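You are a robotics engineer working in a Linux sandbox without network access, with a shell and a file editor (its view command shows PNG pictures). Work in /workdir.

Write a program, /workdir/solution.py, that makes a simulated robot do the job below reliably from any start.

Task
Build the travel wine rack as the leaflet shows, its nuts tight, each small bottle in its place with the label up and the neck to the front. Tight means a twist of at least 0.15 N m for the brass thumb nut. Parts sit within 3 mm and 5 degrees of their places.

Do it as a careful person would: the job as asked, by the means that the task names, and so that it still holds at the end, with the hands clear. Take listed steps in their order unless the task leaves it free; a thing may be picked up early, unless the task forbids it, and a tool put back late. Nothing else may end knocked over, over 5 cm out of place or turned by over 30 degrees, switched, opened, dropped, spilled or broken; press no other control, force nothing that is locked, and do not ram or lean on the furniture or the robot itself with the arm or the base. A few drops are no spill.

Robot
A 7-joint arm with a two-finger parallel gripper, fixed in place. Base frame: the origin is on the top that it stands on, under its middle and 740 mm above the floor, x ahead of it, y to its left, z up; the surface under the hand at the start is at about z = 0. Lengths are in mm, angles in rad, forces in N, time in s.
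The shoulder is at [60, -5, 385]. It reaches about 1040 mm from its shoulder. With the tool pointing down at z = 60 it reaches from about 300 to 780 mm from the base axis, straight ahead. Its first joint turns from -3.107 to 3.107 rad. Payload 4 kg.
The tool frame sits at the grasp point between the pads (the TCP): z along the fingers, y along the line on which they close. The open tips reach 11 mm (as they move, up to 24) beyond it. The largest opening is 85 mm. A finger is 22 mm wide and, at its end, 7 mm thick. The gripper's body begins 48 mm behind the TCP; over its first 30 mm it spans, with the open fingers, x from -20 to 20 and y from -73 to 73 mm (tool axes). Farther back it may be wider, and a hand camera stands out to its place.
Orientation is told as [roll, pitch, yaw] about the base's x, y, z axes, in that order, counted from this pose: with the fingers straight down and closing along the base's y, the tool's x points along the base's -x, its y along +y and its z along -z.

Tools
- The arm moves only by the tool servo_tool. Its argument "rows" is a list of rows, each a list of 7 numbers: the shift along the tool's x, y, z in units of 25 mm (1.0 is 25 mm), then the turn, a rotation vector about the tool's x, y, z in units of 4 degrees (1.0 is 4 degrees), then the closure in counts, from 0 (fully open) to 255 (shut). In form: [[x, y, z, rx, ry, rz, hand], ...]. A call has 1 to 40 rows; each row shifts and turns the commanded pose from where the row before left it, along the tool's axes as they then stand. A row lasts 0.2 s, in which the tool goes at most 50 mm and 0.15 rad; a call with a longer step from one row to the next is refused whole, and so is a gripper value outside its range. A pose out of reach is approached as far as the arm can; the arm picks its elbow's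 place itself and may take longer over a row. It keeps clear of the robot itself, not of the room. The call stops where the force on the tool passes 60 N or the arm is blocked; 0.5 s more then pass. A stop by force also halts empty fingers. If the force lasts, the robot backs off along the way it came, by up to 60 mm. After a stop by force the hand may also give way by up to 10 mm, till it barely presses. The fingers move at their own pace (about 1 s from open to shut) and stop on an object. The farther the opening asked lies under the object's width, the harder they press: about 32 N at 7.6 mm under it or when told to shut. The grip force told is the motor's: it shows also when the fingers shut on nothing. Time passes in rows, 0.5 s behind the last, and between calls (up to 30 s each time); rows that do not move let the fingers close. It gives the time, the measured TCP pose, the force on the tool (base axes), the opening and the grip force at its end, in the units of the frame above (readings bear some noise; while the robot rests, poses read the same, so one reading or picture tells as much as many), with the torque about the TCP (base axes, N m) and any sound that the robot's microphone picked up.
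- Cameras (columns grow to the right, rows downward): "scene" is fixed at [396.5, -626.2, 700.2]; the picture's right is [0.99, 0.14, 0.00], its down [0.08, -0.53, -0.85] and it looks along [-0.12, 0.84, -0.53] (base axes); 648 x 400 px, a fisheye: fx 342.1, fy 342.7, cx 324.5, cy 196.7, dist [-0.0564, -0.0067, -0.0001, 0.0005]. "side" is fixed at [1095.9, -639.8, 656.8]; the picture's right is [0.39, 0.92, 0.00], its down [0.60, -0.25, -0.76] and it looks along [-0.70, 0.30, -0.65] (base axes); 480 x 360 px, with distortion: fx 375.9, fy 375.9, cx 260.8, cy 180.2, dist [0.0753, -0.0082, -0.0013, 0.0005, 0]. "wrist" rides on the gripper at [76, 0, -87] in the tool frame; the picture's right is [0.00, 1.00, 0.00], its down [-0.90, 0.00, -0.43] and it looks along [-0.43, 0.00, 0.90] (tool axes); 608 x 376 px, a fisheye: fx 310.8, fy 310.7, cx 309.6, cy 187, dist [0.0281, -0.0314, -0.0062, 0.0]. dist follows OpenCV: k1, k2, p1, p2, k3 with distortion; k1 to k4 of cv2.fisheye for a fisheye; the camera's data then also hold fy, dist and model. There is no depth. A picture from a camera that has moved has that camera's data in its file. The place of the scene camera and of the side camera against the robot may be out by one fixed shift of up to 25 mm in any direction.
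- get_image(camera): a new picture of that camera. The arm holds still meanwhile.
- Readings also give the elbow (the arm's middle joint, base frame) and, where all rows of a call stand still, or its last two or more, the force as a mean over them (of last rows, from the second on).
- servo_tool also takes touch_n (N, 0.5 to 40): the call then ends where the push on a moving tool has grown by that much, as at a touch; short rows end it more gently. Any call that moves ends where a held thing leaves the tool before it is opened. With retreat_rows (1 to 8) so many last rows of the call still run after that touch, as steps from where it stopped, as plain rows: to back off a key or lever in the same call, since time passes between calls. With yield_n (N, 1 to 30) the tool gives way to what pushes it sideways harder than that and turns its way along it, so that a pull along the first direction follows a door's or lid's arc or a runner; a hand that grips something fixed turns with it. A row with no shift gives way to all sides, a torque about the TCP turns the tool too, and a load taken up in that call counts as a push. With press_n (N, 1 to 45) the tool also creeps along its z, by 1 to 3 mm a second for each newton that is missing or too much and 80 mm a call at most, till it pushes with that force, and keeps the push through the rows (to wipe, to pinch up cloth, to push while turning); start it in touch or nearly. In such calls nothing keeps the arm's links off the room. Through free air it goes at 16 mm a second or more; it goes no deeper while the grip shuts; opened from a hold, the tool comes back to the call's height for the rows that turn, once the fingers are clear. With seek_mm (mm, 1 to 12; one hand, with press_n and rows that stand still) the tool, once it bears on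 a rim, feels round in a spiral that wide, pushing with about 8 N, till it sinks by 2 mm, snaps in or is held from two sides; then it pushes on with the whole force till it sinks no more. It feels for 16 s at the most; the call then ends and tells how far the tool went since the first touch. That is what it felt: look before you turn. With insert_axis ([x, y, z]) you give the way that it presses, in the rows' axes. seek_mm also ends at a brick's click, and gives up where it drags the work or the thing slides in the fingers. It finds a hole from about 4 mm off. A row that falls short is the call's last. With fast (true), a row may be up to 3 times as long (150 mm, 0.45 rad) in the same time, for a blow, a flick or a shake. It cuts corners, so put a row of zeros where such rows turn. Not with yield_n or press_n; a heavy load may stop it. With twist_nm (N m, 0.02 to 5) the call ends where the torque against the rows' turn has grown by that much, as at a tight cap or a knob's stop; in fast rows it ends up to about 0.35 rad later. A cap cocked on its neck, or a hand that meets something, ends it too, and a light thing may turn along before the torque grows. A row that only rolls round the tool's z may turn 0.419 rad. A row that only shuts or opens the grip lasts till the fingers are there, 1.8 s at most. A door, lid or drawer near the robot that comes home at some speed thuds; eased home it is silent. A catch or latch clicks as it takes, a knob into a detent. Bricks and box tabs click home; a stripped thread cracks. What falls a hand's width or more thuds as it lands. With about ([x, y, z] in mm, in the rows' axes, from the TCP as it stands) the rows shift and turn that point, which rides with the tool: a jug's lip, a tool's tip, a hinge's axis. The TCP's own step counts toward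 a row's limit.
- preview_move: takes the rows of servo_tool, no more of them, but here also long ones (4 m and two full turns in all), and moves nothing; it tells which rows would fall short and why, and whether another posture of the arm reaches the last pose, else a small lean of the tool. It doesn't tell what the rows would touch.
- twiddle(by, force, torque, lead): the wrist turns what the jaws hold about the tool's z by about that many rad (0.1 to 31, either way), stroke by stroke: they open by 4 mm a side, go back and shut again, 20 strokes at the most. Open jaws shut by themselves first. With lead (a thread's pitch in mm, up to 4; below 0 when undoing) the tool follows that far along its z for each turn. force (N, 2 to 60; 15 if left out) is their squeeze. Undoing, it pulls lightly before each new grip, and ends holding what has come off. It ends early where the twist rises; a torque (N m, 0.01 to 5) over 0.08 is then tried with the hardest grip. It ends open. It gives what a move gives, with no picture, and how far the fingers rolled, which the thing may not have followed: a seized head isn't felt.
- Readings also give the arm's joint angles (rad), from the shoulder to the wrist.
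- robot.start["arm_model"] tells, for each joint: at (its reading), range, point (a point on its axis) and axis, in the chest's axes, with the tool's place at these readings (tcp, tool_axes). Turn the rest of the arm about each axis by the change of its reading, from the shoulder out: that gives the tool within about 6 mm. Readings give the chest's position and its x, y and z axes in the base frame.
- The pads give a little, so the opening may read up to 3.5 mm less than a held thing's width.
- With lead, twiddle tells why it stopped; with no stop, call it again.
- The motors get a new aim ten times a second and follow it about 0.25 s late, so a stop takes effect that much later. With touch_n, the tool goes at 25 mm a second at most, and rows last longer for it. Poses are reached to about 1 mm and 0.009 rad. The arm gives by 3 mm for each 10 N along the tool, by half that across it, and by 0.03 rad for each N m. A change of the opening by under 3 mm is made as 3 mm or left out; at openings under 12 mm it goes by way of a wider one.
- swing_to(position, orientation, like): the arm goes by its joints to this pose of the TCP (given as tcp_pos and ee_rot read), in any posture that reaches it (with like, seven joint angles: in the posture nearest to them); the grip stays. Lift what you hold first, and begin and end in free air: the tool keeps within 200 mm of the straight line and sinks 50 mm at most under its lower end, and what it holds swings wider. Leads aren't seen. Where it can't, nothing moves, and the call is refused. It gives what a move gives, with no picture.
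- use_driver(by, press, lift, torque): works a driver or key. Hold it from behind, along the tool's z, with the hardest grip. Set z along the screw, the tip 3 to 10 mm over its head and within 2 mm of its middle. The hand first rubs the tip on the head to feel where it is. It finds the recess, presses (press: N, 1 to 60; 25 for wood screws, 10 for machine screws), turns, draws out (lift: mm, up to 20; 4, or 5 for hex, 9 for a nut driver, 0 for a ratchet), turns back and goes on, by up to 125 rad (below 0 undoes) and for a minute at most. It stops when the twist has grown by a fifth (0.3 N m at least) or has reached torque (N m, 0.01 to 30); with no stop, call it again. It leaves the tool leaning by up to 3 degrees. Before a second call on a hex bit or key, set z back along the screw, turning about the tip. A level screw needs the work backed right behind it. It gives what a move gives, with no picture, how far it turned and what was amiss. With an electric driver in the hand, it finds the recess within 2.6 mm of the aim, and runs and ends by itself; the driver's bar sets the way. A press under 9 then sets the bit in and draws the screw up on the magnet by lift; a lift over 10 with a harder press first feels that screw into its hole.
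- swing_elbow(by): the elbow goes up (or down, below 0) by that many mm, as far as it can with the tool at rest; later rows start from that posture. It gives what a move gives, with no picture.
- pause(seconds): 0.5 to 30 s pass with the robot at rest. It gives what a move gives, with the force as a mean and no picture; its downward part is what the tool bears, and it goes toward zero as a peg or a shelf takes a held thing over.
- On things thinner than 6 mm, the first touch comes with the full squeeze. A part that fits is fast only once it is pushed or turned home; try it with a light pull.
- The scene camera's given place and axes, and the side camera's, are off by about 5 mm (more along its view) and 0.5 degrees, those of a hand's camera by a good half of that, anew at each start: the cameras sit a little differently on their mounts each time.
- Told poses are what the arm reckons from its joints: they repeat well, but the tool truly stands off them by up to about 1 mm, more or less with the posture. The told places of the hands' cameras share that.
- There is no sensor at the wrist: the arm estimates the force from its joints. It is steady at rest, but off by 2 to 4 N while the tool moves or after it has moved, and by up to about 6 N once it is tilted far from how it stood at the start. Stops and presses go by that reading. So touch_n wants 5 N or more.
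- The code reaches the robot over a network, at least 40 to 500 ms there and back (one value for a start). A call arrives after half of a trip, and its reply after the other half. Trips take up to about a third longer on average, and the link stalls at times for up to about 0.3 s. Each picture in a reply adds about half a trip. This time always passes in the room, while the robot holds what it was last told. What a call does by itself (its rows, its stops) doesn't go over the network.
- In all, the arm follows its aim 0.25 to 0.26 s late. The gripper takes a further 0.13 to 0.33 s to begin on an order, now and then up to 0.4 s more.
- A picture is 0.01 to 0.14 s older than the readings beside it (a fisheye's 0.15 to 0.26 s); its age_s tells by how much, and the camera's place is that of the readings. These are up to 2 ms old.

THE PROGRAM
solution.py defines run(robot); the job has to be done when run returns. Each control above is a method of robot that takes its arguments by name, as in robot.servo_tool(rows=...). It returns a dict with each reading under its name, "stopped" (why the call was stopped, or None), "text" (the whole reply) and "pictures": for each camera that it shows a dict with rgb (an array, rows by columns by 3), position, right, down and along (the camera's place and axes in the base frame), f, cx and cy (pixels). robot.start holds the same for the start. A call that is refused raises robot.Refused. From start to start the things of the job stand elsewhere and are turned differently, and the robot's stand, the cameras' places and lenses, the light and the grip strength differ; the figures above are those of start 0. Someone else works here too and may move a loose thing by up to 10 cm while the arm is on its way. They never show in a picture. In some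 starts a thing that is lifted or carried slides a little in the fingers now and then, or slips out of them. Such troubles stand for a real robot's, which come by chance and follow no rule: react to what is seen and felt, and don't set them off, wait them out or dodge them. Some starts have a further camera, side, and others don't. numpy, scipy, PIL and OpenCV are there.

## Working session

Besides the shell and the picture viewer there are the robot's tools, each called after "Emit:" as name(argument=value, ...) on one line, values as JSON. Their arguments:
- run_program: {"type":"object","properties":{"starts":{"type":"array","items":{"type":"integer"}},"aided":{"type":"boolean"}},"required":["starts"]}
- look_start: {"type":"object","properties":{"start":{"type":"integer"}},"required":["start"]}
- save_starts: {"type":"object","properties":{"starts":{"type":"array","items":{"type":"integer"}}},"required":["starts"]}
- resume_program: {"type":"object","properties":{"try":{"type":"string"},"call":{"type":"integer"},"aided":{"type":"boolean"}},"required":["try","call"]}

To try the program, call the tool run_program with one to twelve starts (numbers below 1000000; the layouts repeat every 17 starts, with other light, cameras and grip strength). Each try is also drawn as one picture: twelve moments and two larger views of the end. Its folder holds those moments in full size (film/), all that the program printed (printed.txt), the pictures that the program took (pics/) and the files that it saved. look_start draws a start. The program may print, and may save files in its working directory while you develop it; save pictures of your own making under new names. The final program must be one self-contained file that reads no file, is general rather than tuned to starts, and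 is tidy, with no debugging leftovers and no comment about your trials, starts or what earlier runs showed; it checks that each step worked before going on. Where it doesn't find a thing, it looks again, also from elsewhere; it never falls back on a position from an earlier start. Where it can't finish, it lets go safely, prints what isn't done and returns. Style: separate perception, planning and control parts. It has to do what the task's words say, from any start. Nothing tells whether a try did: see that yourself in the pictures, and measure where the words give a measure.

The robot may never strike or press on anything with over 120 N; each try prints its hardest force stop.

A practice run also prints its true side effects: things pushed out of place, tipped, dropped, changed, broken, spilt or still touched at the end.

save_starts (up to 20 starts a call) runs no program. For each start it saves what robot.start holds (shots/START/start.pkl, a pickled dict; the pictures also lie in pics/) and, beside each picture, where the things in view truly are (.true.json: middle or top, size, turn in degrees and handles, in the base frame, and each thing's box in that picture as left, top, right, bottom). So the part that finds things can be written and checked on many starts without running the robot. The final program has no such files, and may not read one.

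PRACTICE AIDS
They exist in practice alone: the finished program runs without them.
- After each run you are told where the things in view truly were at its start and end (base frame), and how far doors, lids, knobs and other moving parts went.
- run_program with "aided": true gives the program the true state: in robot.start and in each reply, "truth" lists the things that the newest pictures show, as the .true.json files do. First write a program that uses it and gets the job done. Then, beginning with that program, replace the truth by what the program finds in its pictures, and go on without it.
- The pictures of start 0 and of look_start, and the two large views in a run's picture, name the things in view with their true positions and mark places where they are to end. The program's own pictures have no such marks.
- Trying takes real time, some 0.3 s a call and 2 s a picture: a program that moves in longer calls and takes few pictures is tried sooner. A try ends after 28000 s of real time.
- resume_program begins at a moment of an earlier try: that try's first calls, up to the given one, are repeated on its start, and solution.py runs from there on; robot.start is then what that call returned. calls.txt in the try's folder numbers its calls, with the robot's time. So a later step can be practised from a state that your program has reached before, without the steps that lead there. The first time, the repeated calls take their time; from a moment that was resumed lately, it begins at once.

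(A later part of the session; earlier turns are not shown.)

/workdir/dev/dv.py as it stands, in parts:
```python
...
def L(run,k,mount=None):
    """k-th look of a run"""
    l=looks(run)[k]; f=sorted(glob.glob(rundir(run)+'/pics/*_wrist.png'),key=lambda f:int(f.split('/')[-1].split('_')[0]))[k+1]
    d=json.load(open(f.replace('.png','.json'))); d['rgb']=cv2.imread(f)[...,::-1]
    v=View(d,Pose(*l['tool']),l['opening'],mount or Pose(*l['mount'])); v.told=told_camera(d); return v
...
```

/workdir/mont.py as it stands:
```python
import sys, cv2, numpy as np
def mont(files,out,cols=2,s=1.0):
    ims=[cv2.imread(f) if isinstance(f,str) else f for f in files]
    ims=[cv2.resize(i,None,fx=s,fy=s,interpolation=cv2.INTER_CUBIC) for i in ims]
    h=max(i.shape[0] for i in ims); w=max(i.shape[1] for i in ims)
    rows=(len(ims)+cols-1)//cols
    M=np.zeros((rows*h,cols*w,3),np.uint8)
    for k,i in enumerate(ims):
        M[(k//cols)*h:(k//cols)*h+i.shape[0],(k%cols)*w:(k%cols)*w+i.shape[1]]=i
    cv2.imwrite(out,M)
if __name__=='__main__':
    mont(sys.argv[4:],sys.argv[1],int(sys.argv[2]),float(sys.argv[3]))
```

```bash
cd /workdir; cat src/c_shapes.py src/d_fit.py src/e_scene.py
```

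```text
# =============================================================================
# Perception: the outlines that the parts show to an eye, in their own frames
# =============================================================================
ROD_FEET = box((-ROD_X, ROD_X), (-ROD_Y, ROD_Y), (0,))
LYING = Pose(R=[[0, 0, 1], [0, -1, 0], [1, 0, 0]])


class Edge:
    """A curve of a part.  `out` points away from the part, where it is a border."""

    def __init__(self, points, out=None, weight=1.0, tag=""):
        self.points, self.weight, self.tag = np.asarray(points, float), weight, tag
        self.out = np.zeros_like(self.points) + (0 if out is None else out)


def line(a, b, spacing=2.0):
    count = max(3, int(np.linalg.norm(np.subtract(b, a)) / spacing))
    return np.linspace(a, b, count)


def grazing(eye, radius):
    """The bearing of an eye from the z axis, and half the arc it sees of a cylinder."""
    return np.arctan2(eye[1], eye[0]), np.arccos(min(1.0, radius / max(np.hypot(eye[0], eye[1]), 1e-6)))


def flanks(eye, radius, low, high, spacing=1.5, **how):
    """The two side lines of a cylinder round the z axis."""
    bearing, half = grazing(eye, radius)
    if half < 0.5:
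        return []
    return [Edge(line(low * UP, high * UP, spacing) + radius * out, out, **how)
            for out in spokes(bearing - half, bearing + half, 2)]


def rim(radius, z, first=0.0, last=2 * np.pi, border=1.0, spacing=1.2, **how):
    out = spokes(first, last, max(5, int(radius * (last - first) / spacing)))
    return Edge(radius * out + z * UP, border * out, **how)


def near_rim(eye, radius, z, share=0.85, **how):
    bearing, half = grazing(eye, radius)
    return [rim(radius, z, bearing - share * half, bearing + share * half, **how)] if half > 0.5 else []


def placed(edges, pose):
    return [Edge(pose(e.points), e.out @ pose.R.T, e.weight, e.tag) for e in edges]


def rod_edges(eye):
    edges = flanks(eye, ROD_R, SLAB[2] + 3, ROD_TOP - 1.5, 2.0, tag="rod")
    bearing, _ = grazing(eye, ROD_R)
    return edges + [rim(ROD_R - 0.3, ROD_TOP - 0.3, bearing + 1.8, bearing + 2 * np.pi - 1.8, tag="tip")]


def base_edges(eye):
    x, y, z = SLAB * [0.5, 0.5, 1]
    edges = []
    for s in (-1, 1):
        edges.append(Edge(line([4 - x, s * y, z], [x - 4, s * y, z], 3), [0, s, 0], tag="slab"))
        edges.append(Edge(line([s * x, 4 - y, z], [s * x, y - 4, z], 3), [s, 0, 0], tag="slab"))
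    for foot in ROD_FEET:
        edges += placed(rod_edges(eye - foot), Pose(foot))
    return edges


def rail_top(x):
    """The height of a rail's top along it."""
    across = np.abs(x - CRADLE_PITCH * np.clip(np.round(x / CRADLE_PITCH), -1, 1))
    hollow = np.sqrt(np.maximum(CRADLE_R ** 2 - across ** 2, 0)) - CRADLE_R + CRADLE_DEPTH
    return RAIL[2] - np.maximum(hollow, 0)


def rail_edges(eye):
    x, y, z = RAIL * [0.5, 0.5, 1]
    xs = np.linspace(2 - x, x - 2, 130)
    lip = np.sqrt(CRADLE_R ** 2 - (CRADLE_R - CRADLE_DEPTH) ** 2)
    edges = []
    for s in (-1, 1):
        wall_seen = s * eye[1] > y + 0.05 * eye[2]
        top = np.column_stack([xs, np.full(len(xs), s * y), rail_top(xs)])
        if wall_seen:
            edges.append(Edge(top, weight=0.5, tag="ridge"))
            edges.append(Edge(line([2 - x, s * y, 0], [x - 2, s * y, 0]), [0, s, 0], 0.5, "foot"))
        else:
            edges.append(Edge(top, [0, s, 0], tag="top"))
        if s * eye[0] < x:
            edges.append(Edge(line([s * x, 1.5 - y, z], [s * x, y - 1.5, z], 1.5), [s, 0, 0], tag="end"))
        edges += placed([rim(HOLE_R, z, border=0, weight=1.5, tag="hole")], Pose([s * ROD_X, 0, 0]))
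        for middle in (-CRADLE_PITCH, 0, CRADLE_PITCH):
            at = middle + s * lip
            edges.append(Edge(line([at, 1.5 - y, z], [at, y - 1.5, z], 1.5), tag="lip"))
    return edges


def spacer_edges(eye):
    edges = flanks(eye, SPACER_R, 1.5, SPACER_H - 1.5, tag="flank")
    edges += near_rim(eye, SPACER_R, 0.2, weight=0.7, tag="foot")
    bearing, half = grazing(eye, SPACER_R)
    edges.append(rim(SPACER_R, SPACER_H - 0.2, bearing + half, bearing + 2 * np.pi - half, tag="top"))
    edges.append(rim(BORE_R, SPACER_H - 0.3, border=0, weight=0.4, tag="bore"))
    return edges


def nut_edges(eye):
    edges = flanks(eye, NUT_R, 1.5, NUT_WALL - 1, 1.2, tag="flank")
    edges += near_rim(eye, NUT_R, 0.3, tag="foot")
    radii = np.array([NUT_R, NUT_R, NUT_H - NUT_WALL])
    sight = (eye - NUT_WALL * UP) / radii
    distance = np.linalg.norm(sight)
    side = np.cross(sight, UP + 1e-6)
    side /= np.linalg.norm(side)
    over = np.cross(side, sight / distance)
    arc = spokes(-0.05, np.pi + 0.05, 28)
    out = arc[:, :1] * side + arc[:, 1:2] * over
    dome = sight / distance ** 2 + out * np.sqrt(1 - distance ** -2)
    return edges + [Edge(dome * radii + NUT_WALL * UP, out, tag="dome")]


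def bottle_edges(eye):
    """Worked out with the bottle stood on its foot, its label towards x."""
    eye = LYING.inverse(eye)
    bearing, half = grazing(eye, BOTTLE_R)
    edges = flanks(eye, BOTTLE_R, 4 - BOTTLE_HALF, SHOULDER_X, 3, weight=0.5, tag="body")
    edges += flanks(eye, CAP_R, CAP_X + 2, BOTTLE_HALF - 2, 2, tag="cap")
    edges += near_rim(eye, CAP_R, CAP_X, 0.7, border=0, tag="collar")
    edges += near_rim(eye, CAP_R, BOTTLE_HALF, 0.7, border=0, tag="crown")
    edges += near_rim(eye, BOTTLE_R - 0.5, -BOTTLE_HALF, 0.7, border=0, weight=0.4, spacing=2, tag="heel")
    first, last = max(0.08 - LABEL_ARC, bearing - 0.85 * half), min(LABEL_ARC - 0.08, bearing + 0.85 * half)
    if last > first + 0.2:
        edges += [rim(BOTTLE_R, at, first, last, 0, 1.5, tag="label%d" % i) for i, at in enumerate(LABEL_X)]
    for side in (-LABEL_ARC, LABEL_ARC):
        if abs(wrap(side - bearing)) < 0.8 * half:
            seam = line((LABEL_X[0] + 2) * UP, (LABEL_X[1] - 2) * UP, 3)
            edges.append(Edge(seam + BOTTLE_R * spokes(side, side, 1), tag="seam"))
    return placed(edges, LYING)



def rail_hulls():
    x, y, z = RAIL * [0.5, 0.5, 1]
    hulls = [box((-x, x), (-y, y), (0, z - CRADLE_DEPTH))]
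    for low, high in ((-x, -89), (-47, -21), (21, 47), (89, x)):
        hulls.append(np.vstack([box((low, high), (-y, y), (z,)),
                                box((max(low - 13, -x), min(high + 13, x)), (-y, y), (z - CRADLE_DEPTH,))]))
    return hulls


class Kind:
    """A kind of part: its outline, its bulk, its width in a grip, and the height
    of its origin over what it rests on."""

    def __init__(self, name, outline, hulls, width=0.0, rest=0.0):
        self.name, self.outline, self.width, self.rest = name, outline, width, rest
        self.solids = [Solid(hull) for hull in hulls]
        self.corners = np.vstack(hulls)
        self.bounds = Solid(box(*zip(self.corners.min(0), self.corners.max(0))))


BASE = Kind("base", base_edges, [box((-SLAB[0] / 2, SLAB[0] / 2), (-SLAB[1] / 2, SLAB[1] / 2), (0, SLAB[2]))]
            + [turned((ROD_R, SLAB[2]), (ROD_R, ROD_TOP)) + foot for foot in ROD_FEET])
RAILS = Kind("rail", rail_edges, rail_hulls(), RAIL[1])
SPACERS = Kind("spacer", spacer_edges, [turned((SPACER_R, 0), (SPACER_R, SPACER_H))], 2 * SPACER_R)
NUTS = Kind("nut", nut_edges, [turned((NUT_R, 0), (NUT_R, NUT_WALL + 2), (4, NUT_H))], 2 * NUT_R)
BOTTLES = Kind("bottle", bottle_edges,
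               [LYING(turned((BOTTLE_R, -BOTTLE_HALF), (BOTTLE_R, SHOULDER_X), (21, 37), (CAP_R, 48))),
                LYING(turned((CAP_R, 48), (CAP_R, BOTTLE_HALF)))], 2 * BOTTLE_R, BOTTLE_R)
ROUND = (SPACERS, NUTS)


class Part:
    """One thing on the bench."""

    def __init__(self, kind, pose, colour=None):
        self.kind, self.pose, self.colour = kind, pose, colour
        self.fitted = False

    def __str__(self):
        return " ".join(filter(None, (self.colour, self.kind.name)))

    def clearance(self, points, enough=15.0):
        """How near these points come to the part, up to `enough`."""
        local = self.pose.inverse(points)
        local = local[self.kind.bounds.distance(local) < enough]
        return min(solid.distance(local).min(initial=enough) for solid in self.kind.solids)

    def hides(self, eye, points):
        """Which of these points the part hides from an eye."""
        sight = points - eye
        ends = self.pose.inverse(points - 4 * sight / np.linalg.norm(sight, axis=1, keepdims=True))
        eye = self.pose.inverse(eye)
        hidden = self.kind.bounds.crosses(eye, ends, 1.0)
        if hidden.any():
            hidden[hidden] = np.any([solid.crosses(eye, ends[hidden], 1.0) for solid in self.kind.solids], 0)
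        return hidden

# =============================================================================
# Perception: fitting an outline to pictures
# =============================================================================
PROFILE_STEP = 0.5


class Probes:
    """Edge strength across a part's predicted outline in one picture."""

    def __init__(self, view, edges, pose, reach, in_the_way=()):
        self.offsets = np.arange(-reach, reach + 0.01, PROFILE_STEP)
        across = np.arange(-reach - 0.5, reach + 0.51, PROFILE_STEP)
        parts = []
        every = pose(np.vstack([edge.points for edge in edges]))
        hidden = sum((other.hides(view.camera.p, every) for other in in_the_way), np.zeros(len(every))) > 0
        for edge, unseen in zip(edges, np.split(hidden, np.cumsum([len(edge.points) for edge in edges]))):
            world = pose(edge.points)
            pixels = view.project(world)
            along = np.gradient(pixels, axis=0)
            length = np.maximum(np.linalg.norm(along, axis=1), 1e-6)
            normal = along[:, ::-1] * [1, -1] / length[:, None]
            seen = ~unseen & view.inside(view.free, pixels + 2 * normal) & view.inside(view.free, pixels - 2 * normal)
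            if seen.sum() < 3:
                continue
            profile = view.sample(view.channels, pixels[:, None] + across[:, None] * normal[:, None])
            slope = ndimage.uniform_filter1d(profile[:, 2:] - profile[:, :-2], 3, axis=0, mode="nearest")
            outward = np.sign(((view.project(world + 0.1 * edge.out @ pose.R.T) - pixels) * normal).sum(1))
            weight = edge.weight * np.minimum(length / 2, 1)
            columns = (edge.points, pixels, normal, outward, weight, np.linalg.norm(slope, axis=2),
                       np.full(len(pixels), edge.tag))
            parts.append([column[seen] for column in columns])
        self.count = sum(len(part[0]) for part in parts)
        if not self.count:
            return
        (self.points, self.pixels, self.normal, self.outward, self.weight, self.strength,
         self.tags) = (np.concatenate(column) for column in zip(*parts))
        sizes = np.array([1e-2] * 3 + [1e-4] * 3)
        self.slopes = np.column_stack([
            ((view.project(pose.nudged(step)(self.points)) - self.pixels) * self.normal).sum(1) / size
            for step, size in zip(np.diag(sizes), sizes)] + [self.outward])
        seen = view.camera.inverse @ pose
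        shifts = self.slopes[:, :3] @ seen.R.T
        turns = self.slopes[:, 3:6] @ seen.R.T + np.cross(seen.p, shifts)
        self.slopes = np.hstack([self.slopes, -shifts, -turns])

    def support(self, steps):
        """How well the picture bears out the outline after each of these steps."""
        index = np.round((steps @ self.slopes[:, :6].T - self.offsets[0]) / PROFILE_STEP).astype(int)
        level = self.strength / (self.strength + 8.0)
        level = np.pad(level - level.mean(1, keepdims=True), ((0, 0), (1, 1)))
        return level[np.arange(self.count), np.clip(index + 1, 0, level.shape[1] - 1)] @ self.weight

    def peaks(self, spread):
        """The offset and the strength of the likeliest edge on each probe."""
        s = self.strength
        is_peak = (s[:, 1:-1] >= s[:, :-2]) & (s[:, 1:-1] > s[:, 2:])
        merit = is_peak * s[:, 1:-1] * np.exp(-0.5 * (self.offsets[1:-1] / spread) ** 2)
        best, rows = merit.argmax(1) + 1, np.arange(self.count)
        a, b, c = s[rows, best - 1], s[rows, best], s[rows, best + 1]
        fine = np.clip(0.5 * (a - c) / np.minimum(a - 2 * b + c, -1e-6), -0.5, 0.5)
        return self.offsets[best] + PROFILE_STEP * fine, b * (merit.max(1) > 0)


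class Fit:
    """A pose, the share of the outline that was found there, and the pose's doubt."""

    def __init__(self, pose, quality=0.0, doubt=np.full(6, np.inf), shares=None):
        self.pose, self.quality, self.doubt, self.shares = pose, quality, doubt, shares or {}


def fit_outline(shape, views, pose, slack, search=None, in_the_way=(), mount_slack=np.zeros(6)):
    """Fits a part's pose to the edges in some pictures.

    shape(eye) gives its outline, `slack` how far each of its six coordinates is
    trusted, and `search` how far to try each of them first.  The outline may look
    a little too wide or too narrow all round.  With `mount_slack`, the camera's
    mount is fitted too, and the views take the new one.
    """
    def probe(at, reach):
        found = [Probes(view, shape(at.inverse(view.camera.p)), at, reach, in_the_way) for view in views]
        return [probes for probes in found if probes.count]

    if search is not None:
        pose = search_outline(probe, pose, np.asarray(search, float))
    prior, prior_mount, bloom = pose, views[0].mount, 0.0
    firmness = 1 / np.maximum(np.hstack([slack, 0.5, mount_slack]), 1e-6) ** 2
    for spread in (2.0, 1.5, 1.2, 1.0, 1.0):
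        probes = probe(pose, 4.0)
        if not probes:
            return Fit(pose)
        offset, strength = np.concatenate([p.peaks(spread + 0.5) for p in probes], axis=1)
        slopes = np.concatenate([p.slopes for p in probes])
        weight = np.concatenate([p.weight for p in probes])
        home = np.hstack([pose.step_to(prior), 0, views[0].mount.step_to(prior_mount)])
        step = bloom * np.eye(13)[6]
        for _ in range(4):
            miss = offset - slopes @ step
            trust = weight * strength ** 2 / (strength ** 2 + 36) / (1 + (2 * miss / spread) ** 2) ** 2
            normal = (slopes.T * trust) @ slopes + np.diag(firmness)
            step = np.linalg.solve(normal, (slopes.T * trust) @ offset + firmness * home)
        pose, bloom = pose.nudged(step), step[6]
        if np.any(mount_slack):
            for view in views:
                view.remount(view.mount.nudged(step[7:]))
    found = (np.abs(miss) < 0.9) & (strength > 3)
    tags = np.concatenate([p.tags for p in probes])
    shares = {tag: found[tags == tag].mean() for tag in set(tags)}
    return Fit(pose, found @ weight / max(weight.sum(), 15), np.sqrt(np.diag(np.linalg.inv(normal)))[:6], shares)


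def search_outline(probe, pose, search):
    """The best of a grid of poses round a guess, coarsely and then finely."""
    for _ in range(2):
        probes = probe(pose, 1.0)
        if not probes:
            break
        rates = np.percentile(np.abs(np.concatenate([p.slopes[:, :6] for p in probes])), 90, axis=0)
        spans = search * rates
        grain = max(1.0, (np.prod(2 * spans[spans > 0.5] + 1) / 4000) ** (1 / max(1, (spans > 0.5).sum())))
        counts = np.round(spans / grain).astype(int)
        axes = [np.linspace(-s, s, 2 * n + 1) if n else [0.0] for s, n in zip(search, counts)]
        steps = np.stack(np.meshgrid(*axes), -1).reshape(-1, 6)
        support = 0
        for p in probe(pose, np.ceil(min(45, np.linalg.norm(spans) + 3))):
            p.strength = ndimage.maximum_filter1d(p.strength, 2 * int(grain - 0.01) + 1, axis=1)
            support = support + p.support(steps)
        pose = pose.nudged(steps[np.argmax(support)])
        search = np.minimum(search, (grain + 1.5) / np.maximum(rates, 1e-6))
    return pose



# =============================================================================
# Perception: what is where
# =============================================================================
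LYING_SLACK = np.array([4.0, 4.0, 0.7, 1e-4, 1e-4, 0.03])
ROUND_SLACK = np.array([4.0, 4.0, 0.7, 1e-4, 1e-4, 0.0])
BASE_SLACK = np.array([3.0, 3.0, 0.5, 1e-3, 1e-3, 0.02])
HOLD_SLACK = {RAILS: [2.0, 0.6, 1.0, 0.003, 0.02, 0.006], BOTTLES: [2.0, 0.5, 1.0, 0.0, 0.02, 0.006],
              SPACERS: [1.0, 0.5, 0.5, 0.004, 0.01, 0.0], NUTS: [1.0, 0.5, 0.4, 0.002, 0.005, 0.0]}


class Scene:
    """What the robot believes to be on the bench and in its hand."""

    def __init__(self):
        self.base, self.parts = None, []
        self.held, self.hold = None, None

    def others(self, *but):
        return [part for part in self.parts + [self.base] if part is not None and part not in but]

    def fit(self, part, views, slack, search=None):
        if self.held:
            self.held.pose = views[-1].tool @ self.hold
        return fit_outline(part.kind.outline, views, part.pose, slack, search, self.others(part))

    def move_base(self, pose):
        shift = pose @ self.base.pose.inverse
        for part in self.parts:
            if part.fitted:
                part.pose = shift @ part.pose
        self.base.pose = pose
```

```bash
cd /workdir; cat src/m_plan.py src/n_grasp.py src/p_arm.py
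```

```text
# =============================================================================
# Planning: poses of the hand, reach and paths
# =============================================================================
SHOULDER = np.array([60.0, 0.0, 385.0])
WRIST_BACK = 309.5
ARM_LONGEST, ARM_SHORTEST = 722.0, 253.0
CAMERA_AT = np.array([76.0, 0.0, -87.0])
CAMERA_SIGHT = np.array([-0.43, 0.0, 0.903])


def hand(point, yaw, pitch=0.0, roll=0.0):
    """The tool pointing down, then tipped.  Its camera looks along the yaw."""
    return Pose(point, Rotation.from_euler("yxz", [pitch, roll, yaw]).as_matrix() @ TOOL_DOWN)


def azimuth(point):
    return np.arctan2(point[1] - SHOULDER[1], point[0] - SHOULDER[0])


def lean_and_yaw(tool):
    """Splits a tool's orientation into a yaw and the lean that follows it."""
    axis = np.cross(UP, -tool.R[:, 2])
    size = np.linalg.norm(axis)
    lean = axis * np.arcsin(min(size, 1.0)) / max(size, 1e-9)
    return lean, Pose(R=turn(-lean) @ tool.R @ TOOL_DOWN).yaw


def wrist_roll(tool):
    """About what the last joint reads at this pose, with the elbow upright."""
    return wrap(lean_and_yaw(tool)[1] - azimuth(tool([0, 0, -WRIST_BACK])) - np.pi)


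def stretch(tool):
    return np.linalg.norm(tool([0, 0, -WRIST_BACK]) - SHOULDER)


def path(start, goal, roll_now, step):
    """Poses from start to goal, swung round the arm's column and never through
    the end stop of the last joint."""
    (lean0, yaw0), (lean1, yaw1) = lean_and_yaw(start), lean_and_yaw(goal)
    sweep = wrap(azimuth(goal.p) - azimuth(start.p))
    spin = wrap(yaw1 - yaw0)
    if abs(spin) > 0.3:
        spin += 2 * np.pi * np.round((wrist_roll(goal) - roll_now + sweep - spin) / (2 * np.pi))
    ends = [pose.p - SHOULDER for pose in (start, goal)]
    radii = [np.hypot(end[0], end[1]) for end in ends]
    length = np.linalg.norm([radii[1] - radii[0], sweep * max(radii), ends[1][2] - ends[0][2]])
    count = int(max(length / step, np.hypot(spin, np.linalg.norm(lean1 - lean0)) / 0.135)) + 1
    poses = []
    for share in np.arange(1, count + 1) / count:
        point = start.p + share * (goal.p - start.p)
        if abs(sweep) > 0.25:
            bearing = azimuth(start.p) + share * sweep
            point[:2] = SHOULDER[:2] + np.interp(share, (0, 1), radii) * np.array([np.cos(bearing), np.sin(bearing)])
        poses.append(Pose(point, turn(lean0 + share * (lean1 - lean0)) @ turn([0, 0, yaw0 + share * spin]) @ TOOL_DOWN))
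    return poses


def looking_at(point, yaw, distance, pitch=0.0, roll=0.0):
    """The tool pose that has this point in the middle of the wrist picture."""
    tool = hand([0, 0, 0], yaw, pitch, roll)
    return tool.shifted(point - tool(CAMERA_AT + distance * CAMERA_SIGHT))



# =============================================================================
# Planning: grasps and places
# =============================================================================
CRUISE_Z = 245.0
TIP_GAP = 2.5
ROLL_LIMIT = 2.75
LEAST_CLEARANCE = 1.5


class Grasp:
    """A pose of the tool in a part's frame, and the opening to come and go with."""

    def __init__(self, tool, opening, lean=0.0):
        self.tool, self.opening, self.lean = tool, opening, abs(lean)


def tipped(point, height, pitch, roll=0.0):
    """The hand this far over a point, then tipped about it, facing either way."""
    pivot = Pose(point, Rotation.from_euler("yx", [pitch, roll]).as_matrix())
    return [pivot @ hand(height * UP, yaw) for yaw in (0, np.pi)]


@lru_cache(None)
def grasps(kind):
    """The ways to hold a kind of part, upright ones first."""
    tip = tip_reach(kind.width)
    found = []
    if kind is RAILS:
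        for along, pitch in product((0, -34, 34), np.radians(range(-36, 37, 3))):
            point = [along, 0, TIP_GAP + 11 * abs(np.sin(pitch))]
            found += [Grasp(tool, 30, abs(pitch) + abs(along) / 200) for tool in tipped(point, tip, pitch)]
    elif kind is BOTTLES:
        for pitch, roll in product(np.radians(range(-16, 17, 4)), np.radians(range(-34, 35, 2))):
            found += [Grasp(tool, 56, np.hypot(0.7 * pitch, roll))
                      for tool in tipped([BOTTLE_BALANCE, 0, 0], tip - 15, pitch, roll)]
    else:
        for pitch in np.radians(range(-24, 25, 4)):
            low = SPACER_H - tip + 7 if kind is SPACERS else TIP_GAP + 11 * abs(np.sin(pitch))
            point = [0, 0, low + 5]
            found.append(Grasp(tipped(point, tip - (12 if kind is SPACERS else 5), pitch)[0], round(kind.width + 11), pitch))
    return sorted(found, key=lambda grasp: grasp.lean)


def alike(kind, pose):
    """The poses in which a part would look just as it does in this one."""
    count = {RAILS: 2, BOTTLES: 1}.get(kind, 24)
    return [pose @ Pose.flat(0, 0, 0, 2 * np.pi * i / count) for i in range(count)]


def reachable(tool):
    return ARM_SHORTEST < stretch(tool) < ARM_LONGEST and abs(wrist_roll(tool)) < ROLL_LIMIT


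def within_reach(tool):
    """This pose, moved towards or away from the column till the arm gets there."""
    bearing = azimuth(tool.p)
    inward = -2 * np.array([np.cos(bearing), np.sin(bearing), 0])
    for _ in range(200):
        if ARM_SHORTEST <= stretch(tool) <= ARM_LONGEST:
            break
        tool = tool.shifted(inward if stretch(tool) > ARM_LONGEST else -inward)
    return tool


def backed(tool, by):
    return tool.nudged([0, 0, -by, 0, 0, 0])


def aloft(tool):
    return within_reach(Pose([tool.p[0], tool.p[1], max(tool.p[2], CRUISE_Z)], tool.R))


def room(tool, opening, obstacles):
    """How near the hand comes to other things at this pose and on its way there."""
    poses = [tool, backed(tool, 12), backed(tool, 25), backed(tool, 50), tool.shifted(15 * UP), tool.shifted(40 * UP)]
    points = np.vstack([pose(hand_points(opening)) for pose in poses])
    points = points[points[:, 2] < 190]
    near = [other for other in obstacles if np.linalg.norm((other.pose.p - tool.p)[:2]) < 300]
    return min([other.clearance(points) for other in near], default=15.0)


def easiest(poses, grasp, obstacles, dislike=lambda tool: 0.0):
    """Of these poses of a part, the one where this grasp is least awkward."""
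    best, least = None, np.inf
    for pose in sorted(poses, key=lambda pose: abs(wrist_roll(pose @ grasp.tool))):
        tool = pose @ grasp.tool
        cost = dislike(tool) + 0.02 * (wrist_roll(tool) / ROLL_LIMIT) ** 4
        if cost < least and reachable(tool):
            clearance = room(tool, grasp.opening, obstacles)
            cost += 0.004 * max(0.0, 10 - clearance) if clearance > LEAST_CLEARANCE else np.inf
            if cost < least:
                best, least = pose, cost
    return best, least


def plan_grasp(part, goals, obstacles, dislike=lambda tool: 0.0):
    """The least awkward grasp that serves both to take a part and to leave it at
    one of the goals, and the way round that the part is to be thought of."""
    starts = alike(part.kind, part.pose) if part.kind in ROUND else [part.pose]
    ends = [pose for goal in goals for pose in alike(part.kind, goal)]
    best, least = None, np.inf
    for grasp in grasps(part.kind):
        if grasp.lean > least:
            break
        if any(reachable(start @ grasp.tool) for start in starts):
            cost = grasp.lean + easiest(ends, grasp, obstacles)[1]
            if cost < least:
                start, more = easiest(starts, grasp, obstacles, dislike)
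                if cost + more < least:
                    best, least = (grasp, start), cost + more
    return best


def rail_places(z):
    return [Pose.flat(0, y, z) for y in (ROD_Y, -ROD_Y)]


def rod_places(z):
    return [Pose(foot + z * UP) for foot in ROD_FEET]


def bottle_places(row, rail_z):
    return {colour: Pose.flat(CRADLE_PITCH * (i - 1), BOTTLE_Y, rail_z + BOTTLE_OVER_RAIL, -np.pi / 2)
            for i, colour in enumerate(row)}


def round_of_looks(place, height, rolls=(-2.35, -0.8, 0.8, 2.35)):
    """Upright poses over a place that differ by a roll of the last joint."""
    over = within_reach(hand([place[0], place[1], height], 0)).p
    return [hand(over, azimuth(over) + np.pi + roll) for roll in rolls]


def viewpoint(eye, target):
    """An upright pose with the camera at the eye, looking at the target as nearly as it can."""
    wanted = np.arctan2(target[1] - eye[1], target[0] - eye[0])
    for swerve in sorted(np.arange(-1.2, 1.3, 0.1), key=abs):
        tool = hand([0, 0, 0], wanted + swerve)
        tool = within_reach(tool.shifted(eye - tool(CAMERA_AT)))
        if abs(wrist_roll(tool)) < ROLL_LIMIT:
            break
    return tool

# =============================================================================
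# Control: the arm
# =============================================================================
OPEN, SHUT = 85.0, 0.0


class Arm:
    """Moves the hand, and keeps track of the pose that the robot was last told."""

    def __init__(self, robot):
        self.robot = robot
        self.closure = 0
        self.dither = np.random.default_rng(0)
        self._note(robot.start)
        self.aim = self.tool
        self.mount = self.tool.inverse @ told_camera(robot.start["pictures"]["wrist"])

    def _note(self, reply):
        self.reply = reply
        self.tool = Pose(reply["tcp_pos"], Rotation.from_euler("xyz", reply["ee_rot"]).as_matrix() @ TOOL_DOWN)
        self.opening = reply["gripper_width"]
        self.force = np.array(reply["contact_force"], float)
        self.torque = np.array(reply["wrist_torque"], float)
        self.joints = reply["joint angles"]
        return reply

    def call(self, tool, **arguments):
        """Uses a tool that leaves the hand wherever it sees fit."""
        reply = self._note(getattr(self.robot, tool)(**arguments))
        self.aim = self.tool
        return reply

    def _rows(self, poses):
        rows = []
        for pose in poses:
            step = self.aim.step_to(pose)
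            rows.append([*(step[:3] / 25).tolist(), *(step[3:] / np.radians(4)).tolist(), self.closure])
            self.aim = pose
        return rows

    def follow(self, poses, **how):
        """Runs through the poses, one a row; tells why it stopped, if it did."""
        rows = self._rows(poses)
        for first in range(0, len(rows), 40):
            stopped = self._note(self.robot.servo_tool(rows=rows[first:first + 40], **how))["stopped"]
            if stopped:
                self.aim = self.tool
                return stopped
        return None

    def error(self):
        """Where the tool is against its aim, in the base's axes."""
        return np.append(self.tool.p - self.aim.p, Rotation.from_matrix(self.tool.R @ self.aim.R.T).as_rotvec())

    def _adopt(self, error):
        self.aim = Pose(self.aim.p + error[:3], turn(error[3:]) @ self.aim.R)

    def move(self, *goals, step=45.0, rest=0, **how):
        poses, start, roll = [], self.aim, self.joints[6]
        for goal in goals:
            poses += path(start, goal, roll, step)
            if abs(wrap(lean_and_yaw(goal)[1] - lean_and_yaw(start)[1])) > 0.3:
                roll = wrist_roll(goal)
            start = goal
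        return self.follow(poses + [start] * rest, **how)

    def land(self, goal, within=0.25, yaw_within=0.0015, tries=14):
        """Comes to rest on a pose more finely than the motors' least step, by
        leaving it along the axes that are still out and coming back."""
        limits = np.array([within, within, 1.0, 0.005, 0.005, yaw_within])
        least = np.array([0.55, 0.55, 1.0, 0.005, 0.005, 0.005])
        self.move(goal, rest=4)
        for attempt in range(tries):
            error = self.error()
            out = np.abs(error) > limits * (1 + max(0, attempt - 6) / 8)
            if not out.any():
                break
            self._adopt(error * np.where(np.abs(error) > least, 0.7, 0.2) * out)
            away = out * self.dither.uniform(2, 4, 6) * self.dither.choice([-1, 1], 6)
            detour = Pose(goal.p + [away[0], away[1], abs(away[2])], turn(0.007 * away[3:]) @ goal.R)
            self.follow([detour] * 2 + [goal] * 5)
        return attempt

    def set_opening(self, width):
        self.closure = 255 if width <= 0 else int(np.clip(round((85.3 - width) / 0.335), 0, 255))

    def grip(self, width):
        self.set_opening(width)
        self.follow([self.aim])

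    def look(self):
        picture = self.robot.get_image(camera="wrist")["pictures"]["wrist"]
        return View(picture, self.tool, self.opening, self.mount)

    def look_from(self, *goals):
        self.move(*goals, rest=6)
        return self.look()
```

```bash
cd /workdir; cat dev/dbg.py dev/dv.py dev/e8.py dev/e9.py
```

```text
import json, pickle, os
np.set_printoptions(precision=2,suppress=True,linewidth=170)
def ps(p): return np.concatenate([p.p,np.degrees(Rotation.from_matrix(p.R).as_euler('xyz'))])
def show(a,tag=''):
    l=a.reply; print(tag,l['t'],l['tcp_pos'],a.error()*[1,1,1,57.3,57.3,57.3],'F',l['contact_force'],'T',l['wrist_torque'],'w',l['gripper_width'],l['grip_force'],l['stopped'])
_look=Arm.look; NL=[0]
def _dlook(a):
    v=_look(a); NL[0]+=1
    with open('looks.txt','a') as f: f.write(json.dumps(dict(tool=[v.tool.p.tolist(),v.tool.R.tolist()],opening=v.opening,mount=[v.mount.p.tolist(),v.mount.R.tolist()],t=a.reply['t']))+'\n')
    return v
Arm.look=_dlook
import sys,glob,json,time; sys.path.insert(0,'/workdir'); sys.path.insert(0,'/workdir/dev')
from mont import mont
for f in sorted(glob.glob('/workdir/src/[a-z]_*.py')): exec(compile(open(f).read(),f,'exec'))
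np.set_printoptions(precision=2,suppress=True,linewidth=170)
M0=np.array([-1.04,-2.27,-2.11,-5.19e-3,.73e-3,2.37e-3])
CAMT=Pose([76,0,-87.],np.array([[0,1,0],[-.9026,0,-.4305],[-.4305,0,.9026]]).T)
def LV(f,mount=M0,opening=85.3):
    d=json.load(open(f.replace('.png','.json'))); d['rgb']=cv2.imread(f)[...,::-1]
    return View(d,told_camera(d)@CAMT.inverse,opening,CAMT.nudged(mount))
def V(run,n,**k): return LV(glob.glob(f'/workdir/runs/{run:03d}_*/pics/{n:03d}_wrist.png')[0],**k)
def rundir(run): return glob.glob(f'/workdir/runs/{run[0]:03d}_start{run[1]}' if isinstance(run,tuple) else f'/workdir/runs/{run:03d}_*')[0]
def looks(run): return [json.loads(l) for l in open(rundir(run)+'/looks.txt')]
def L(run,k,mount=None):
    """k-th look of a run"""
    l=looks(run)[k]; f=sorted(glob.glob(rundir(run)+'/pics/*_wrist.png'),key=lambda f:int(f.split('/')[-1].split('_')[0]))[k+1]
    d=json.load(open(f.replace('.png','.json'))); d['rgb']=cv2.imread(f)[...,::-1]
    v=View(d,Pose(*l['tool']),l['opening'],mount or Pose(*l['mount'])); v.told=told_camera(d); return v
def draw(view,items,s=2,crop=None,mask=False):
    im=cv2.resize(view.rgb[...,::-1],None,fx=s,fy=s,interpolation=cv2.INTER_CUBIC)
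    if mask: im[cv2.resize((~view.free).astype(np.uint8),None,fx=s,fy=s,interpolation=0)>0,2]//=3
    allp=[]
    for shape,pose in items:
        for e in shape(pose.inverse(view.camera.p)):
            P=(view.project(pose(e.points))+.5)*s-.5; allp.append(P)
            for u in P: cv2.circle(im,(int(round(u[0])),int(round(u[1]))),1 if s>2.5 else 0,(255,0,255),-1)
    if crop:
        c=np.concatenate(allp).mean(0); im=cv2.getRectSubPix(im,(crop,crop),(float(c[0]),float(c[1])))
    return im
def ps(p): return np.concatenate([p.p,np.degrees(Rotation.from_matrix(p.R).as_euler('xyz'))])
def bytag(shape,views,pose):
    """median edge offset in mm-ish per tag, outward positive"""
    o={}
    for v in views:
        p=Probes(v,shape(pose.inverse(v.camera.p)),pose,5.)
        if not p.count: continue
        off,s=p.peaks(2.5); sc=np.linalg.norm(pose(p.points)-v.camera.p,axis=1)/310
        for t,a,b,c,d,j in zip(p.tags,off,s,p.outward,sc,p.slopes):
            if b>4: o.setdefault(str(t),[]).append(a*c*d if c else a/j[0] if abs(j[0])>.3 else np.nan)
    return {k:(round(float(np.nanmedian(v)),2),len(v)) for k,v in o.items()}

def layout(s):
    th={}
    for f in glob.glob(f'/workdir/shots/{s%17}/pics/*.true.json'):
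        for t in json.load(open(f))['things']: th[(t['name'],tuple(t['centre']))]=t
    P=[]
    for t in th.values():
        n=t['name']; x,y,z=t['centre']; w=np.radians(t['yaw'])
        if 'base' in n: rack=Part(BASE,Pose.flat(x,y,0,w))
        elif 'bottle' in n: P.append(Part(BOTTLES,Pose.flat(x,y,29.5,w+np.pi/2),n.split()[1].split('-')[0]))
        elif 'rail' in n: P.append(Part(RAILS,Pose.flat(x,y,5,w)))
        elif 'spacer' in n: P.append(Part(SPACERS,Pose.flat(x,y,5,w)))
    S=[p for p in P if p.kind is SPACERS]
    for a in S:
        for b in S:
            d=b.pose.p-a.pose.p
            if 40<np.linalg.norm(d)<60 and d@a.pose.R[:,1]<0: P+=[Part(NUTS,b.pose.shifted(-50*k*a.pose.R[:,1])) for k in (1,2)]
    return rack,P
import pickle,os,sys
def stub(sc):
    sc.base=Part(BASE,Pose.flat(359.9,-260.1,0,np.radians(-151.07)))
    for c,x,y,w in (('green',-63,-290,-179),('red',11,-285,1),('blue',85,-288,-179),('yellow',635,-270,0),('purple',709,-274,180),('white',783,-270,0)):
        sc.parts.append(Part(BOTTLES,Pose.flat(x,y,29.5,np.radians(w+90)),c))
    for x,y,w in ((41,-424,1),(41,-478,1),(681,-409,0),(681,-463,0)): sc.parts.append(Part(RAILS,Pose.flat(x,y,5,np.radians(w))))
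    for x,y in ((151,-216),(151,-266),(569,-202),(569,-252)): sc.parts.append(Part(SPACERS,Pose.flat(x,y,5)))
    for x,y in ((152,-316),(153,-366),(569,-302),(569,-352)): sc.parts.append(Part(NUTS,Pose.flat(x,y,5)))
def rep(tag,f,ref): print('  ',NL[0]-1,tag,ps(ref.inverse@f.pose),'q%.2f'%f.quality,f.doubt[:3],{str(k):round(float(v),1) for k,v in f.shares.items()})
class H:
    def __init__(s,robot):
        s.a=Arm(robot); s.sc=Scene(); stub(s.sc)
    def calib(s):
        a,sc=s.a,s.sc; c=sc.base.pose([0,0,178]); az=azimuth(c)+np.pi
        s.cruise(hand(c,az-2.4)); vs=[a.look_from(hand(c,az+r)) for r in (-2.4,-1.2,0,1.2,2.4)]
        vs+=[a.look_from(within_reach(hand(sc.base.pose([x,0,178]),az+r))) for x,r in ((90,1.6),(-90,-1.6))]
        for k in range(2):
            f=fit_outline(base_edges,vs,sc.base.pose,[5,5,.3,.001,.001,.03],None,(),[3,3,3,.007,.007,.007]); rep('cal',f,sc.base.pose); sc.base.pose=f.pose
        print('mount',a.mount.step_to(vs[0].mount)*[1,1,1,1e3,1e3,1e3],ps(f.pose)); a.mount=vs[0].mount
    def cruise(s,goal,**k):
        a=s.a; a.move(aloft(a.aim),aloft(goal))
        if abs(a.joints[2])>.5: a.call('swing_elbow',by=300)
        a.move(goal,**k)
    def inhand(s,v):
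        sc=s.sc; p=sc.held; f=sc.fit(p,[v],HOLD_SLACK[p.kind],[2,1,1,0,0,0]); rep('hand',f,v.tool@s.H0); sc.hold=v.tool.inverse@f.pose; p.pose=f.pose
    def take(s,p,goals,dis=lambda t:0):
        a,sc=s.a,s.sc; g,p.pose=plan_grasp(p,goals,sc.others(p),dis); s.g=g
        print('== take',p,'lean',np.degrees(g.lean),'J7',wrist_roll(p.pose@g.tool))
        rnd=p.kind in (SPACERS,NUTS)
        a.set_opening(g.opening); s.cruise(within_reach(backed(p.pose@g.tool,130)),rest=6); vs=[a.look()]
        sl=ROUND_SLACK if rnd else LYING_SLACK
        f=sc.fit(p,vs,sl,[6,6,0,0,0,0 if rnd else .03]); rep('far',f,p.pose); p.pose=f.pose
        vs=[a.look_from(backed(p.pose@g.tool,45))]
        f=sc.fit(p,vs,sl,[2,2,0,0,0,0]); rep('near',f,p.pose); p.pose=f.pose
        a.move(p.pose@g.tool,step=5,touch_n=6); show(a,'down')
        a.land(p.pose@g.tool,.3,.003,5)
        f=sc.fit(p,[a.look()],sl); rep('at',f,p.pose); p.pose=f.pose
        Hh=a.tool.inverse@p.pose; print('   off',ps(g.tool@Hh))
        a.grip(0); show(a,'grip'); sc.held=p; sc.hold=s.H0=Hh
        v=a.look_from(a.aim.shifted(40*UP)); show(a,'lift'); s.inhand(v)
    def over(s,place,z):
        a,sc=s.a,s.sc; p=sc.held
        goal,c=easiest(alike(p.kind,sc.base.pose@place),s.g,sc.others(p)); place=sc.base.pose.inverse@goal
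        print('   effort',c,'J7',wrist_roll(goal@sc.hold.inverse))
        tool=lambda z: sc.base.pose@Pose([*place.p[:2],z],place.R)@sc.hold.inverse
        s.cruise(tool(z),rest=6); v=a.look(); s.inhand(v)
        f=sc.fit(sc.base,[v],BASE_SLACK,[3,3,0,0,0,.01]); rep('base',f,sc.base.pose); sc.move_base(f.pose)
        return place,tool
    def release(s,place):
        a,sc=s.a,s.sc; p=sc.held
        a.grip(s.g.opening); show(a,'open'); sc.held=None; p.fitted=True; p.pose=sc.base.pose@place
        s.check(p)
    def check(s,p):
        a,sc=s.a,s.sc
        a.move(backed(a.aim,50),step=12); v=a.look_from(backed(a.aim,60))
        f=sc.fit(sc.base,[v],BASE_SLACK,[2,2,0,0,0,0]); rep('base',f,sc.base.pose); sc.move_base(f.pose)
        f=sc.fit(p,[v],[3,3,.5,.05,.01,.03] if p.kind is BOTTLES else [.3,.3,4,0,.01*(p.kind is RAILS),0],[3,0,0,0,0,0] if p.kind is BOTTLES else [0,0,8,0,0,0]); rep('check',f,p.pose)
    def thread(s,place):
        a,sc=s.a,s.sc; p=sc.held
        place,tool=s.over(place,ROD_TOP+28)
        for k in range(5):
            n=a.land(tool(ROD_TOP+4),tries=6); show(a,'over %d'%n)
            st=a.move(tool(ROD_TOP-7),step=3,touch_n=6); show(a,'probe'); print('   z',(a.tool@sc.hold).p[2])
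            if p.kind is NUTS: return place
            if not st: break
        s.inhand(a.look_from(a.aim))
        a.move(tool(place.p[2]+4),step=5,touch_n=12); show(a,'slide')
        a.move(tool(place.p[2]-3),step=2,touch_n=6); show(a,'seat'); print('   z',(a.tool@sc.hold).p[2],place.p[2])
        s.release(place)
    def bottle(s,place):
        a,sc=s.a,s.sc
        place,tool=s.over(place,place.p[2]+60)
        a.move(tool(place.p[2]+4),step=5,touch_n=8); show(a,'down')
        a.land(tool(place.p[2]+4),.3,.003,5)
        a.move(tool(place.p[2]-3),step=1,touch_n=5); show(a,'seat'); print('   z',(a.tool@sc.hold).p[2],place.p[2])
        s.release(place)
def run(robot):
    h=H(robot); sc=h.sc; a=h.a; P=sc.parts
    h.calib()
    B=lambda pl:[sc.base.pose@pl]
    for p,pl in zip(P[6:8],rail_places(LOWER_Z)): h.take(p,B(pl)); h.thread(pl)
    pl=bottle_places(LOWER_ROW,LOWER_Z)
    for p,c in ((P[1],'red'),(P[2],'white')): h.take(p,B(pl[c])); h.bottle(pl[c])
    for p,pl in zip(P[10:14],rod_places(SPACER_Z)): h.take(p,B(pl)); h.thread(pl)
    for p,pl in zip(P[8:10],rail_places(UPPER_Z)): h.take(p,B(pl)); h.thread(pl)
    pl=rod_places(NUT_Z)[0]
    h.take(P[14],B(pl),lambda t:abs(t.R[0,1])); pl=h.thread(pl)
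    for i in range(4):
        r=a.call('twiddle',by=25,force=15,torque=.25,lead=1.0); print(r['text']); show(a,'tw')
        a.look()
import glob
def run(robot):
    a=Arm(robot)
    s=int(os.getcwd().split('start')[-1])%17 if 'start' in os.getcwd() else None
    th={}
    for f in glob.glob(f'/workdir/shots/{s}/pics/*.true.json'):
        for t in json.load(open(f))['things']: th[(t['name'],tuple(t['centre']))]=t
    T=list(th.values()); b=[t for t in T if 'base' in t['name']][0]; B=Pose.flat(*b['centre'][:2],0,np.radians(b['yaw']))
    def rnd(place,z,rolls=(-2.35,-.8,.8,2.35),zz=0):
        P=round_of_looks(place,z,rolls)
        if abs(a.joints[6]-rolls[-1])<abs(a.joints[6]-rolls[0]): P=P[::-1]
        h=max(z,a.aim.p[2],zz); up=lambda t: within_reach(Pose([*t.p[:2],h],t.R))
        a.move(up(a.aim),up(P[0]))
        for p in P: a.look_from(p)
    rnd(a.tool.p,max(a.tool.p[2],330))
    rnd(B.p,330)
    a.call('swing_elbow',by=300)
    rnd(B.p,185,(-2.4,-1.2,0,1.2,2.4))
    for sg in (-1,1):
        t=viewpoint(B([0,sg*190,290]),B.p); a.move(a.aim.shifted([0,0,max(0,203-a.aim.p[2])])); a.look_from(t)
    for names in (('red','blue'),('yellow','purple')):
        c=np.mean([t['centre'] for t in T if any(n in t['name'] for n in names)],0)
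        r=min([t for t in T if 'rail' in t['name']],key=lambda t:np.linalg.norm(c-t['centre']))
        rnd(.6*c+.4*np.array(r['centre']),250)
```

```bash
cd /workdir; cat mont.py; ls runs; ls runs/012_start21 runs/012_start21/pics | head -80; cat shots/0/pics/000_scene.true.json | head -c 3000
```

```text
import sys, cv2, numpy as np
def mont(files,out,cols=2,s=1.0):
    ims=[cv2.imread(f) if isinstance(f,str) else f for f in files]
    ims=[cv2.resize(i,None,fx=s,fy=s,interpolation=cv2.INTER_CUBIC) for i in ims]
    h=max(i.shape[0] for i in ims); w=max(i.shape[1] for i in ims)
    rows=(len(ims)+cols-1)//cols
    M=np.zeros((rows*h,cols*w,3),np.uint8)
    for k,i in enumerate(ims):
        M[(k//cols)*h:(k//cols)*h+i.shape[0],(k%cols)*w:(k%cols)*w+i.shape[1]]=i
    cv2.imwrite(out,M)
if __name__=='__main__':
    mont(sys.argv[4:],sys.argv[1],int(sys.argv[2]),float(sys.argv[3]))
002_start1
003_start0
004_start0
005_start0
006_start0
007_start0
008_start0
009_start0
010_start0
011_start0
012_start21
012_start23
012_start25
012_start26
012_start27
012_start29
012_start30
012_start33
runs/012_start21:
calls.txt
film
film.png
looks.txt
pics
printed.txt
solution.py

runs/012_start21/pics:
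000_scene.json
000_scene.png
000_side.json
000_side.png
000_wrist.json
000_wrist.png
003_wrist.json
003_wrist.png
006_wrist.json
006_wrist.png
008_wrist.json
008_wrist.png
011_wrist.json
011_wrist.png
015_wrist.json
015_wrist.png
018_wrist.json
018_wrist.png
020_wrist.json
020_wrist.png
023_wrist.json
023_wrist.png
028_wrist.json
028_wrist.png
031_wrist.json
031_wrist.png
033_wrist.json
033_wrist.png
036_wrist.json
036_wrist.png
038_wrist.json
038_wrist.png
043_wrist.json
043_wrist.png
047_wrist.json
047_wrist.png
051_wrist.json
051_wrist.png
054_wrist.json
054_wrist.png
056_wrist.json
056_wrist.png
059_wrist.json
059_wrist.png
063_wrist.json
063_wrist.png
066_wrist.json
066_wrist.png
068_wrist.json
068_wrist.png
071_wrist.json
071_wrist.png
{"time_s": 0.0, "things": [{"name": "marble rack base", "centre": [358.0, -259.0, 68.0], "size": [270.0, 151.0, 136.0], "yaw": -151.0, "tilt": 0, "foot_top_z": [0.0, 136.0], "box": [256, 312, 403, 421]}, {"name": "small green-labelled bottle", "centre": [-63.0, -290.0, 30.0], "size": [49.0, 49.0, 190.0], "yaw": -179.0, "tilt": 90, "foot_top_z": [5.0, 54.0], "box": [122, 305, 187, 387]}, {"name": "small red-labelled bottle", "centre": [11.0, -285.0, 30.0], "size": [49.0, 49.0, 190.0], "yaw": 1.0, "tilt": 90, "foot_top_z": [5.0, 54.0], "box": [144, 313, 208, 395]}, {"name": "small blue-labelled bottle", "centre": [85.0, -288.0, 30.0], "size": [49.0, 49.0, 190.0], "yaw": -179.0, "tilt": 90, "foot_top_z": [5.0, 54.0], "box": [176, 319, 237, 403]}, {"name": "walnut rail", "centre": [41.0, -424.0, 20.0], "size": [260.0, 16.0, 30.0], "yaw": 1.0, "tilt": 0, "foot_top_z": [5.0, 35.0], "box": [121, 379, 229, 426]}, {"name": "brass spacer", "centre": [151.0, -216.0, 31.0], "size": [15.0, 15.0, 52.0], "yaw": 1.0, "tilt": 0, "foot_top_z": [5.0, 57.0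], "box": [236, 333, 246, 351]}, {"name": "walnut rail", "centre": [41.0, -478.0, 20.0], "size": [260.0, 16.0, 30.0], "yaw": 1.0, "tilt": 0, "foot_top_z": [5.0, 35.0], "box": [113, 396, 224, 448]}, {"name": "brass spacer", "centre": [151.0, -266.0, 31.0], "size": [15.0, 15.0, 52.0], "yaw": 1.0, "tilt": 0, "foot_top_z": [5.0, 57.0], "box": [230, 350, 242, 368]}, {"name": "small white-labelled bottle", "centre": [783.0, -270.0, 30.0], "size": [49.0, 49.0, 190.0], "yaw": 0.0, "tilt": 90, "foot_top_z": [5.0, 54.0], "box": [480, 333, 545, 423]}, {"name": "small purple-labelled bottle", "centre": [709.0, -274.0, 30.0], "size": [49.0, 49.0, 190.0], "yaw": 180.0, "tilt": 90, "foot_top_z": [5.0, 54.0], "box": [453, 337, 510, 425]}, {"name": "small yellow-labelled bottle", "centre": [635.0, -270.0, 30.0], "size": [49.0, 49.0, 190.0], "yaw": 0.0, "tilt": 90, "foot_top_z": [5.0, 54.0], "box": [431, 340, 482, 425]}, {"name": "walnut rail", "centre": [681.0, -409.0, 20.0], "size": [260.0, 16.0, 30.0], "yaw": 0.0, "tilt": 0, "foot_top_z": [5.0, 35.0], "box": [407, 404, 536, 459]}, {"name": "brass spacer", "centre": [569.0, -202.0, 31.0], "size": [15.0, 15.0, 52.0], "yaw": 0.0, "tilt": 0, "foot_top_z": [5.0, 57.0], "box": [418, 348, 430, 365]}, {"name": "walnut rail", "centre": [681.0, -463.0, 20.0], "size": [260.0, 16.0, 30.0], "yaw": 0.0, "tilt": 0, "foot_top_z": [5.0, 35.0], "box": [405, 422, 541, 482]}, {"name": "brass spacer", "centre": [569.0, -252.0, 31.0], "size": [15.0, 15.0, 52.0], "yaw": 0.0, "tilt": 0, "foot_top_z": [5.0, 57.0], "box": [418, 366, 431, 382]}, {"name": "brass thumb nut", "centre": [152.0, -316.0, 16.0], "size": [22.0, 22.0, 22.0], "yaw": 1.0, "tilt": 0, "foot_top_z": [5.0, 27.0], "box": [225, 375, 238, 386]}]}
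```

View /workdir/start0/pics/000_scene.png

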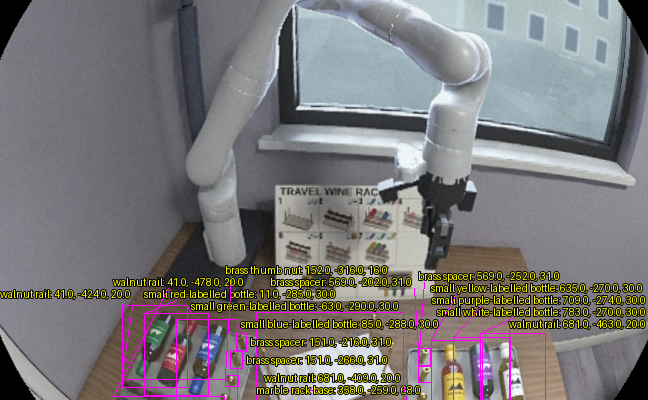

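```bash
cd /workdir; cat > dev/s1.py <<'E'
exec(open('/workdir/dev/dv.py').read())
s=int(sys.argv[1]); ks=[int(k) for k in sys.argv[2].split(',')]
mont([L((12,s),k).rgb[...,::-1] for k in ks],'v/a.png',3,1.0)
E
python3 dev/s1.py 21 0,1,2,3,4,5,13,15,16,17,19,21
```

```text
(no output)
```

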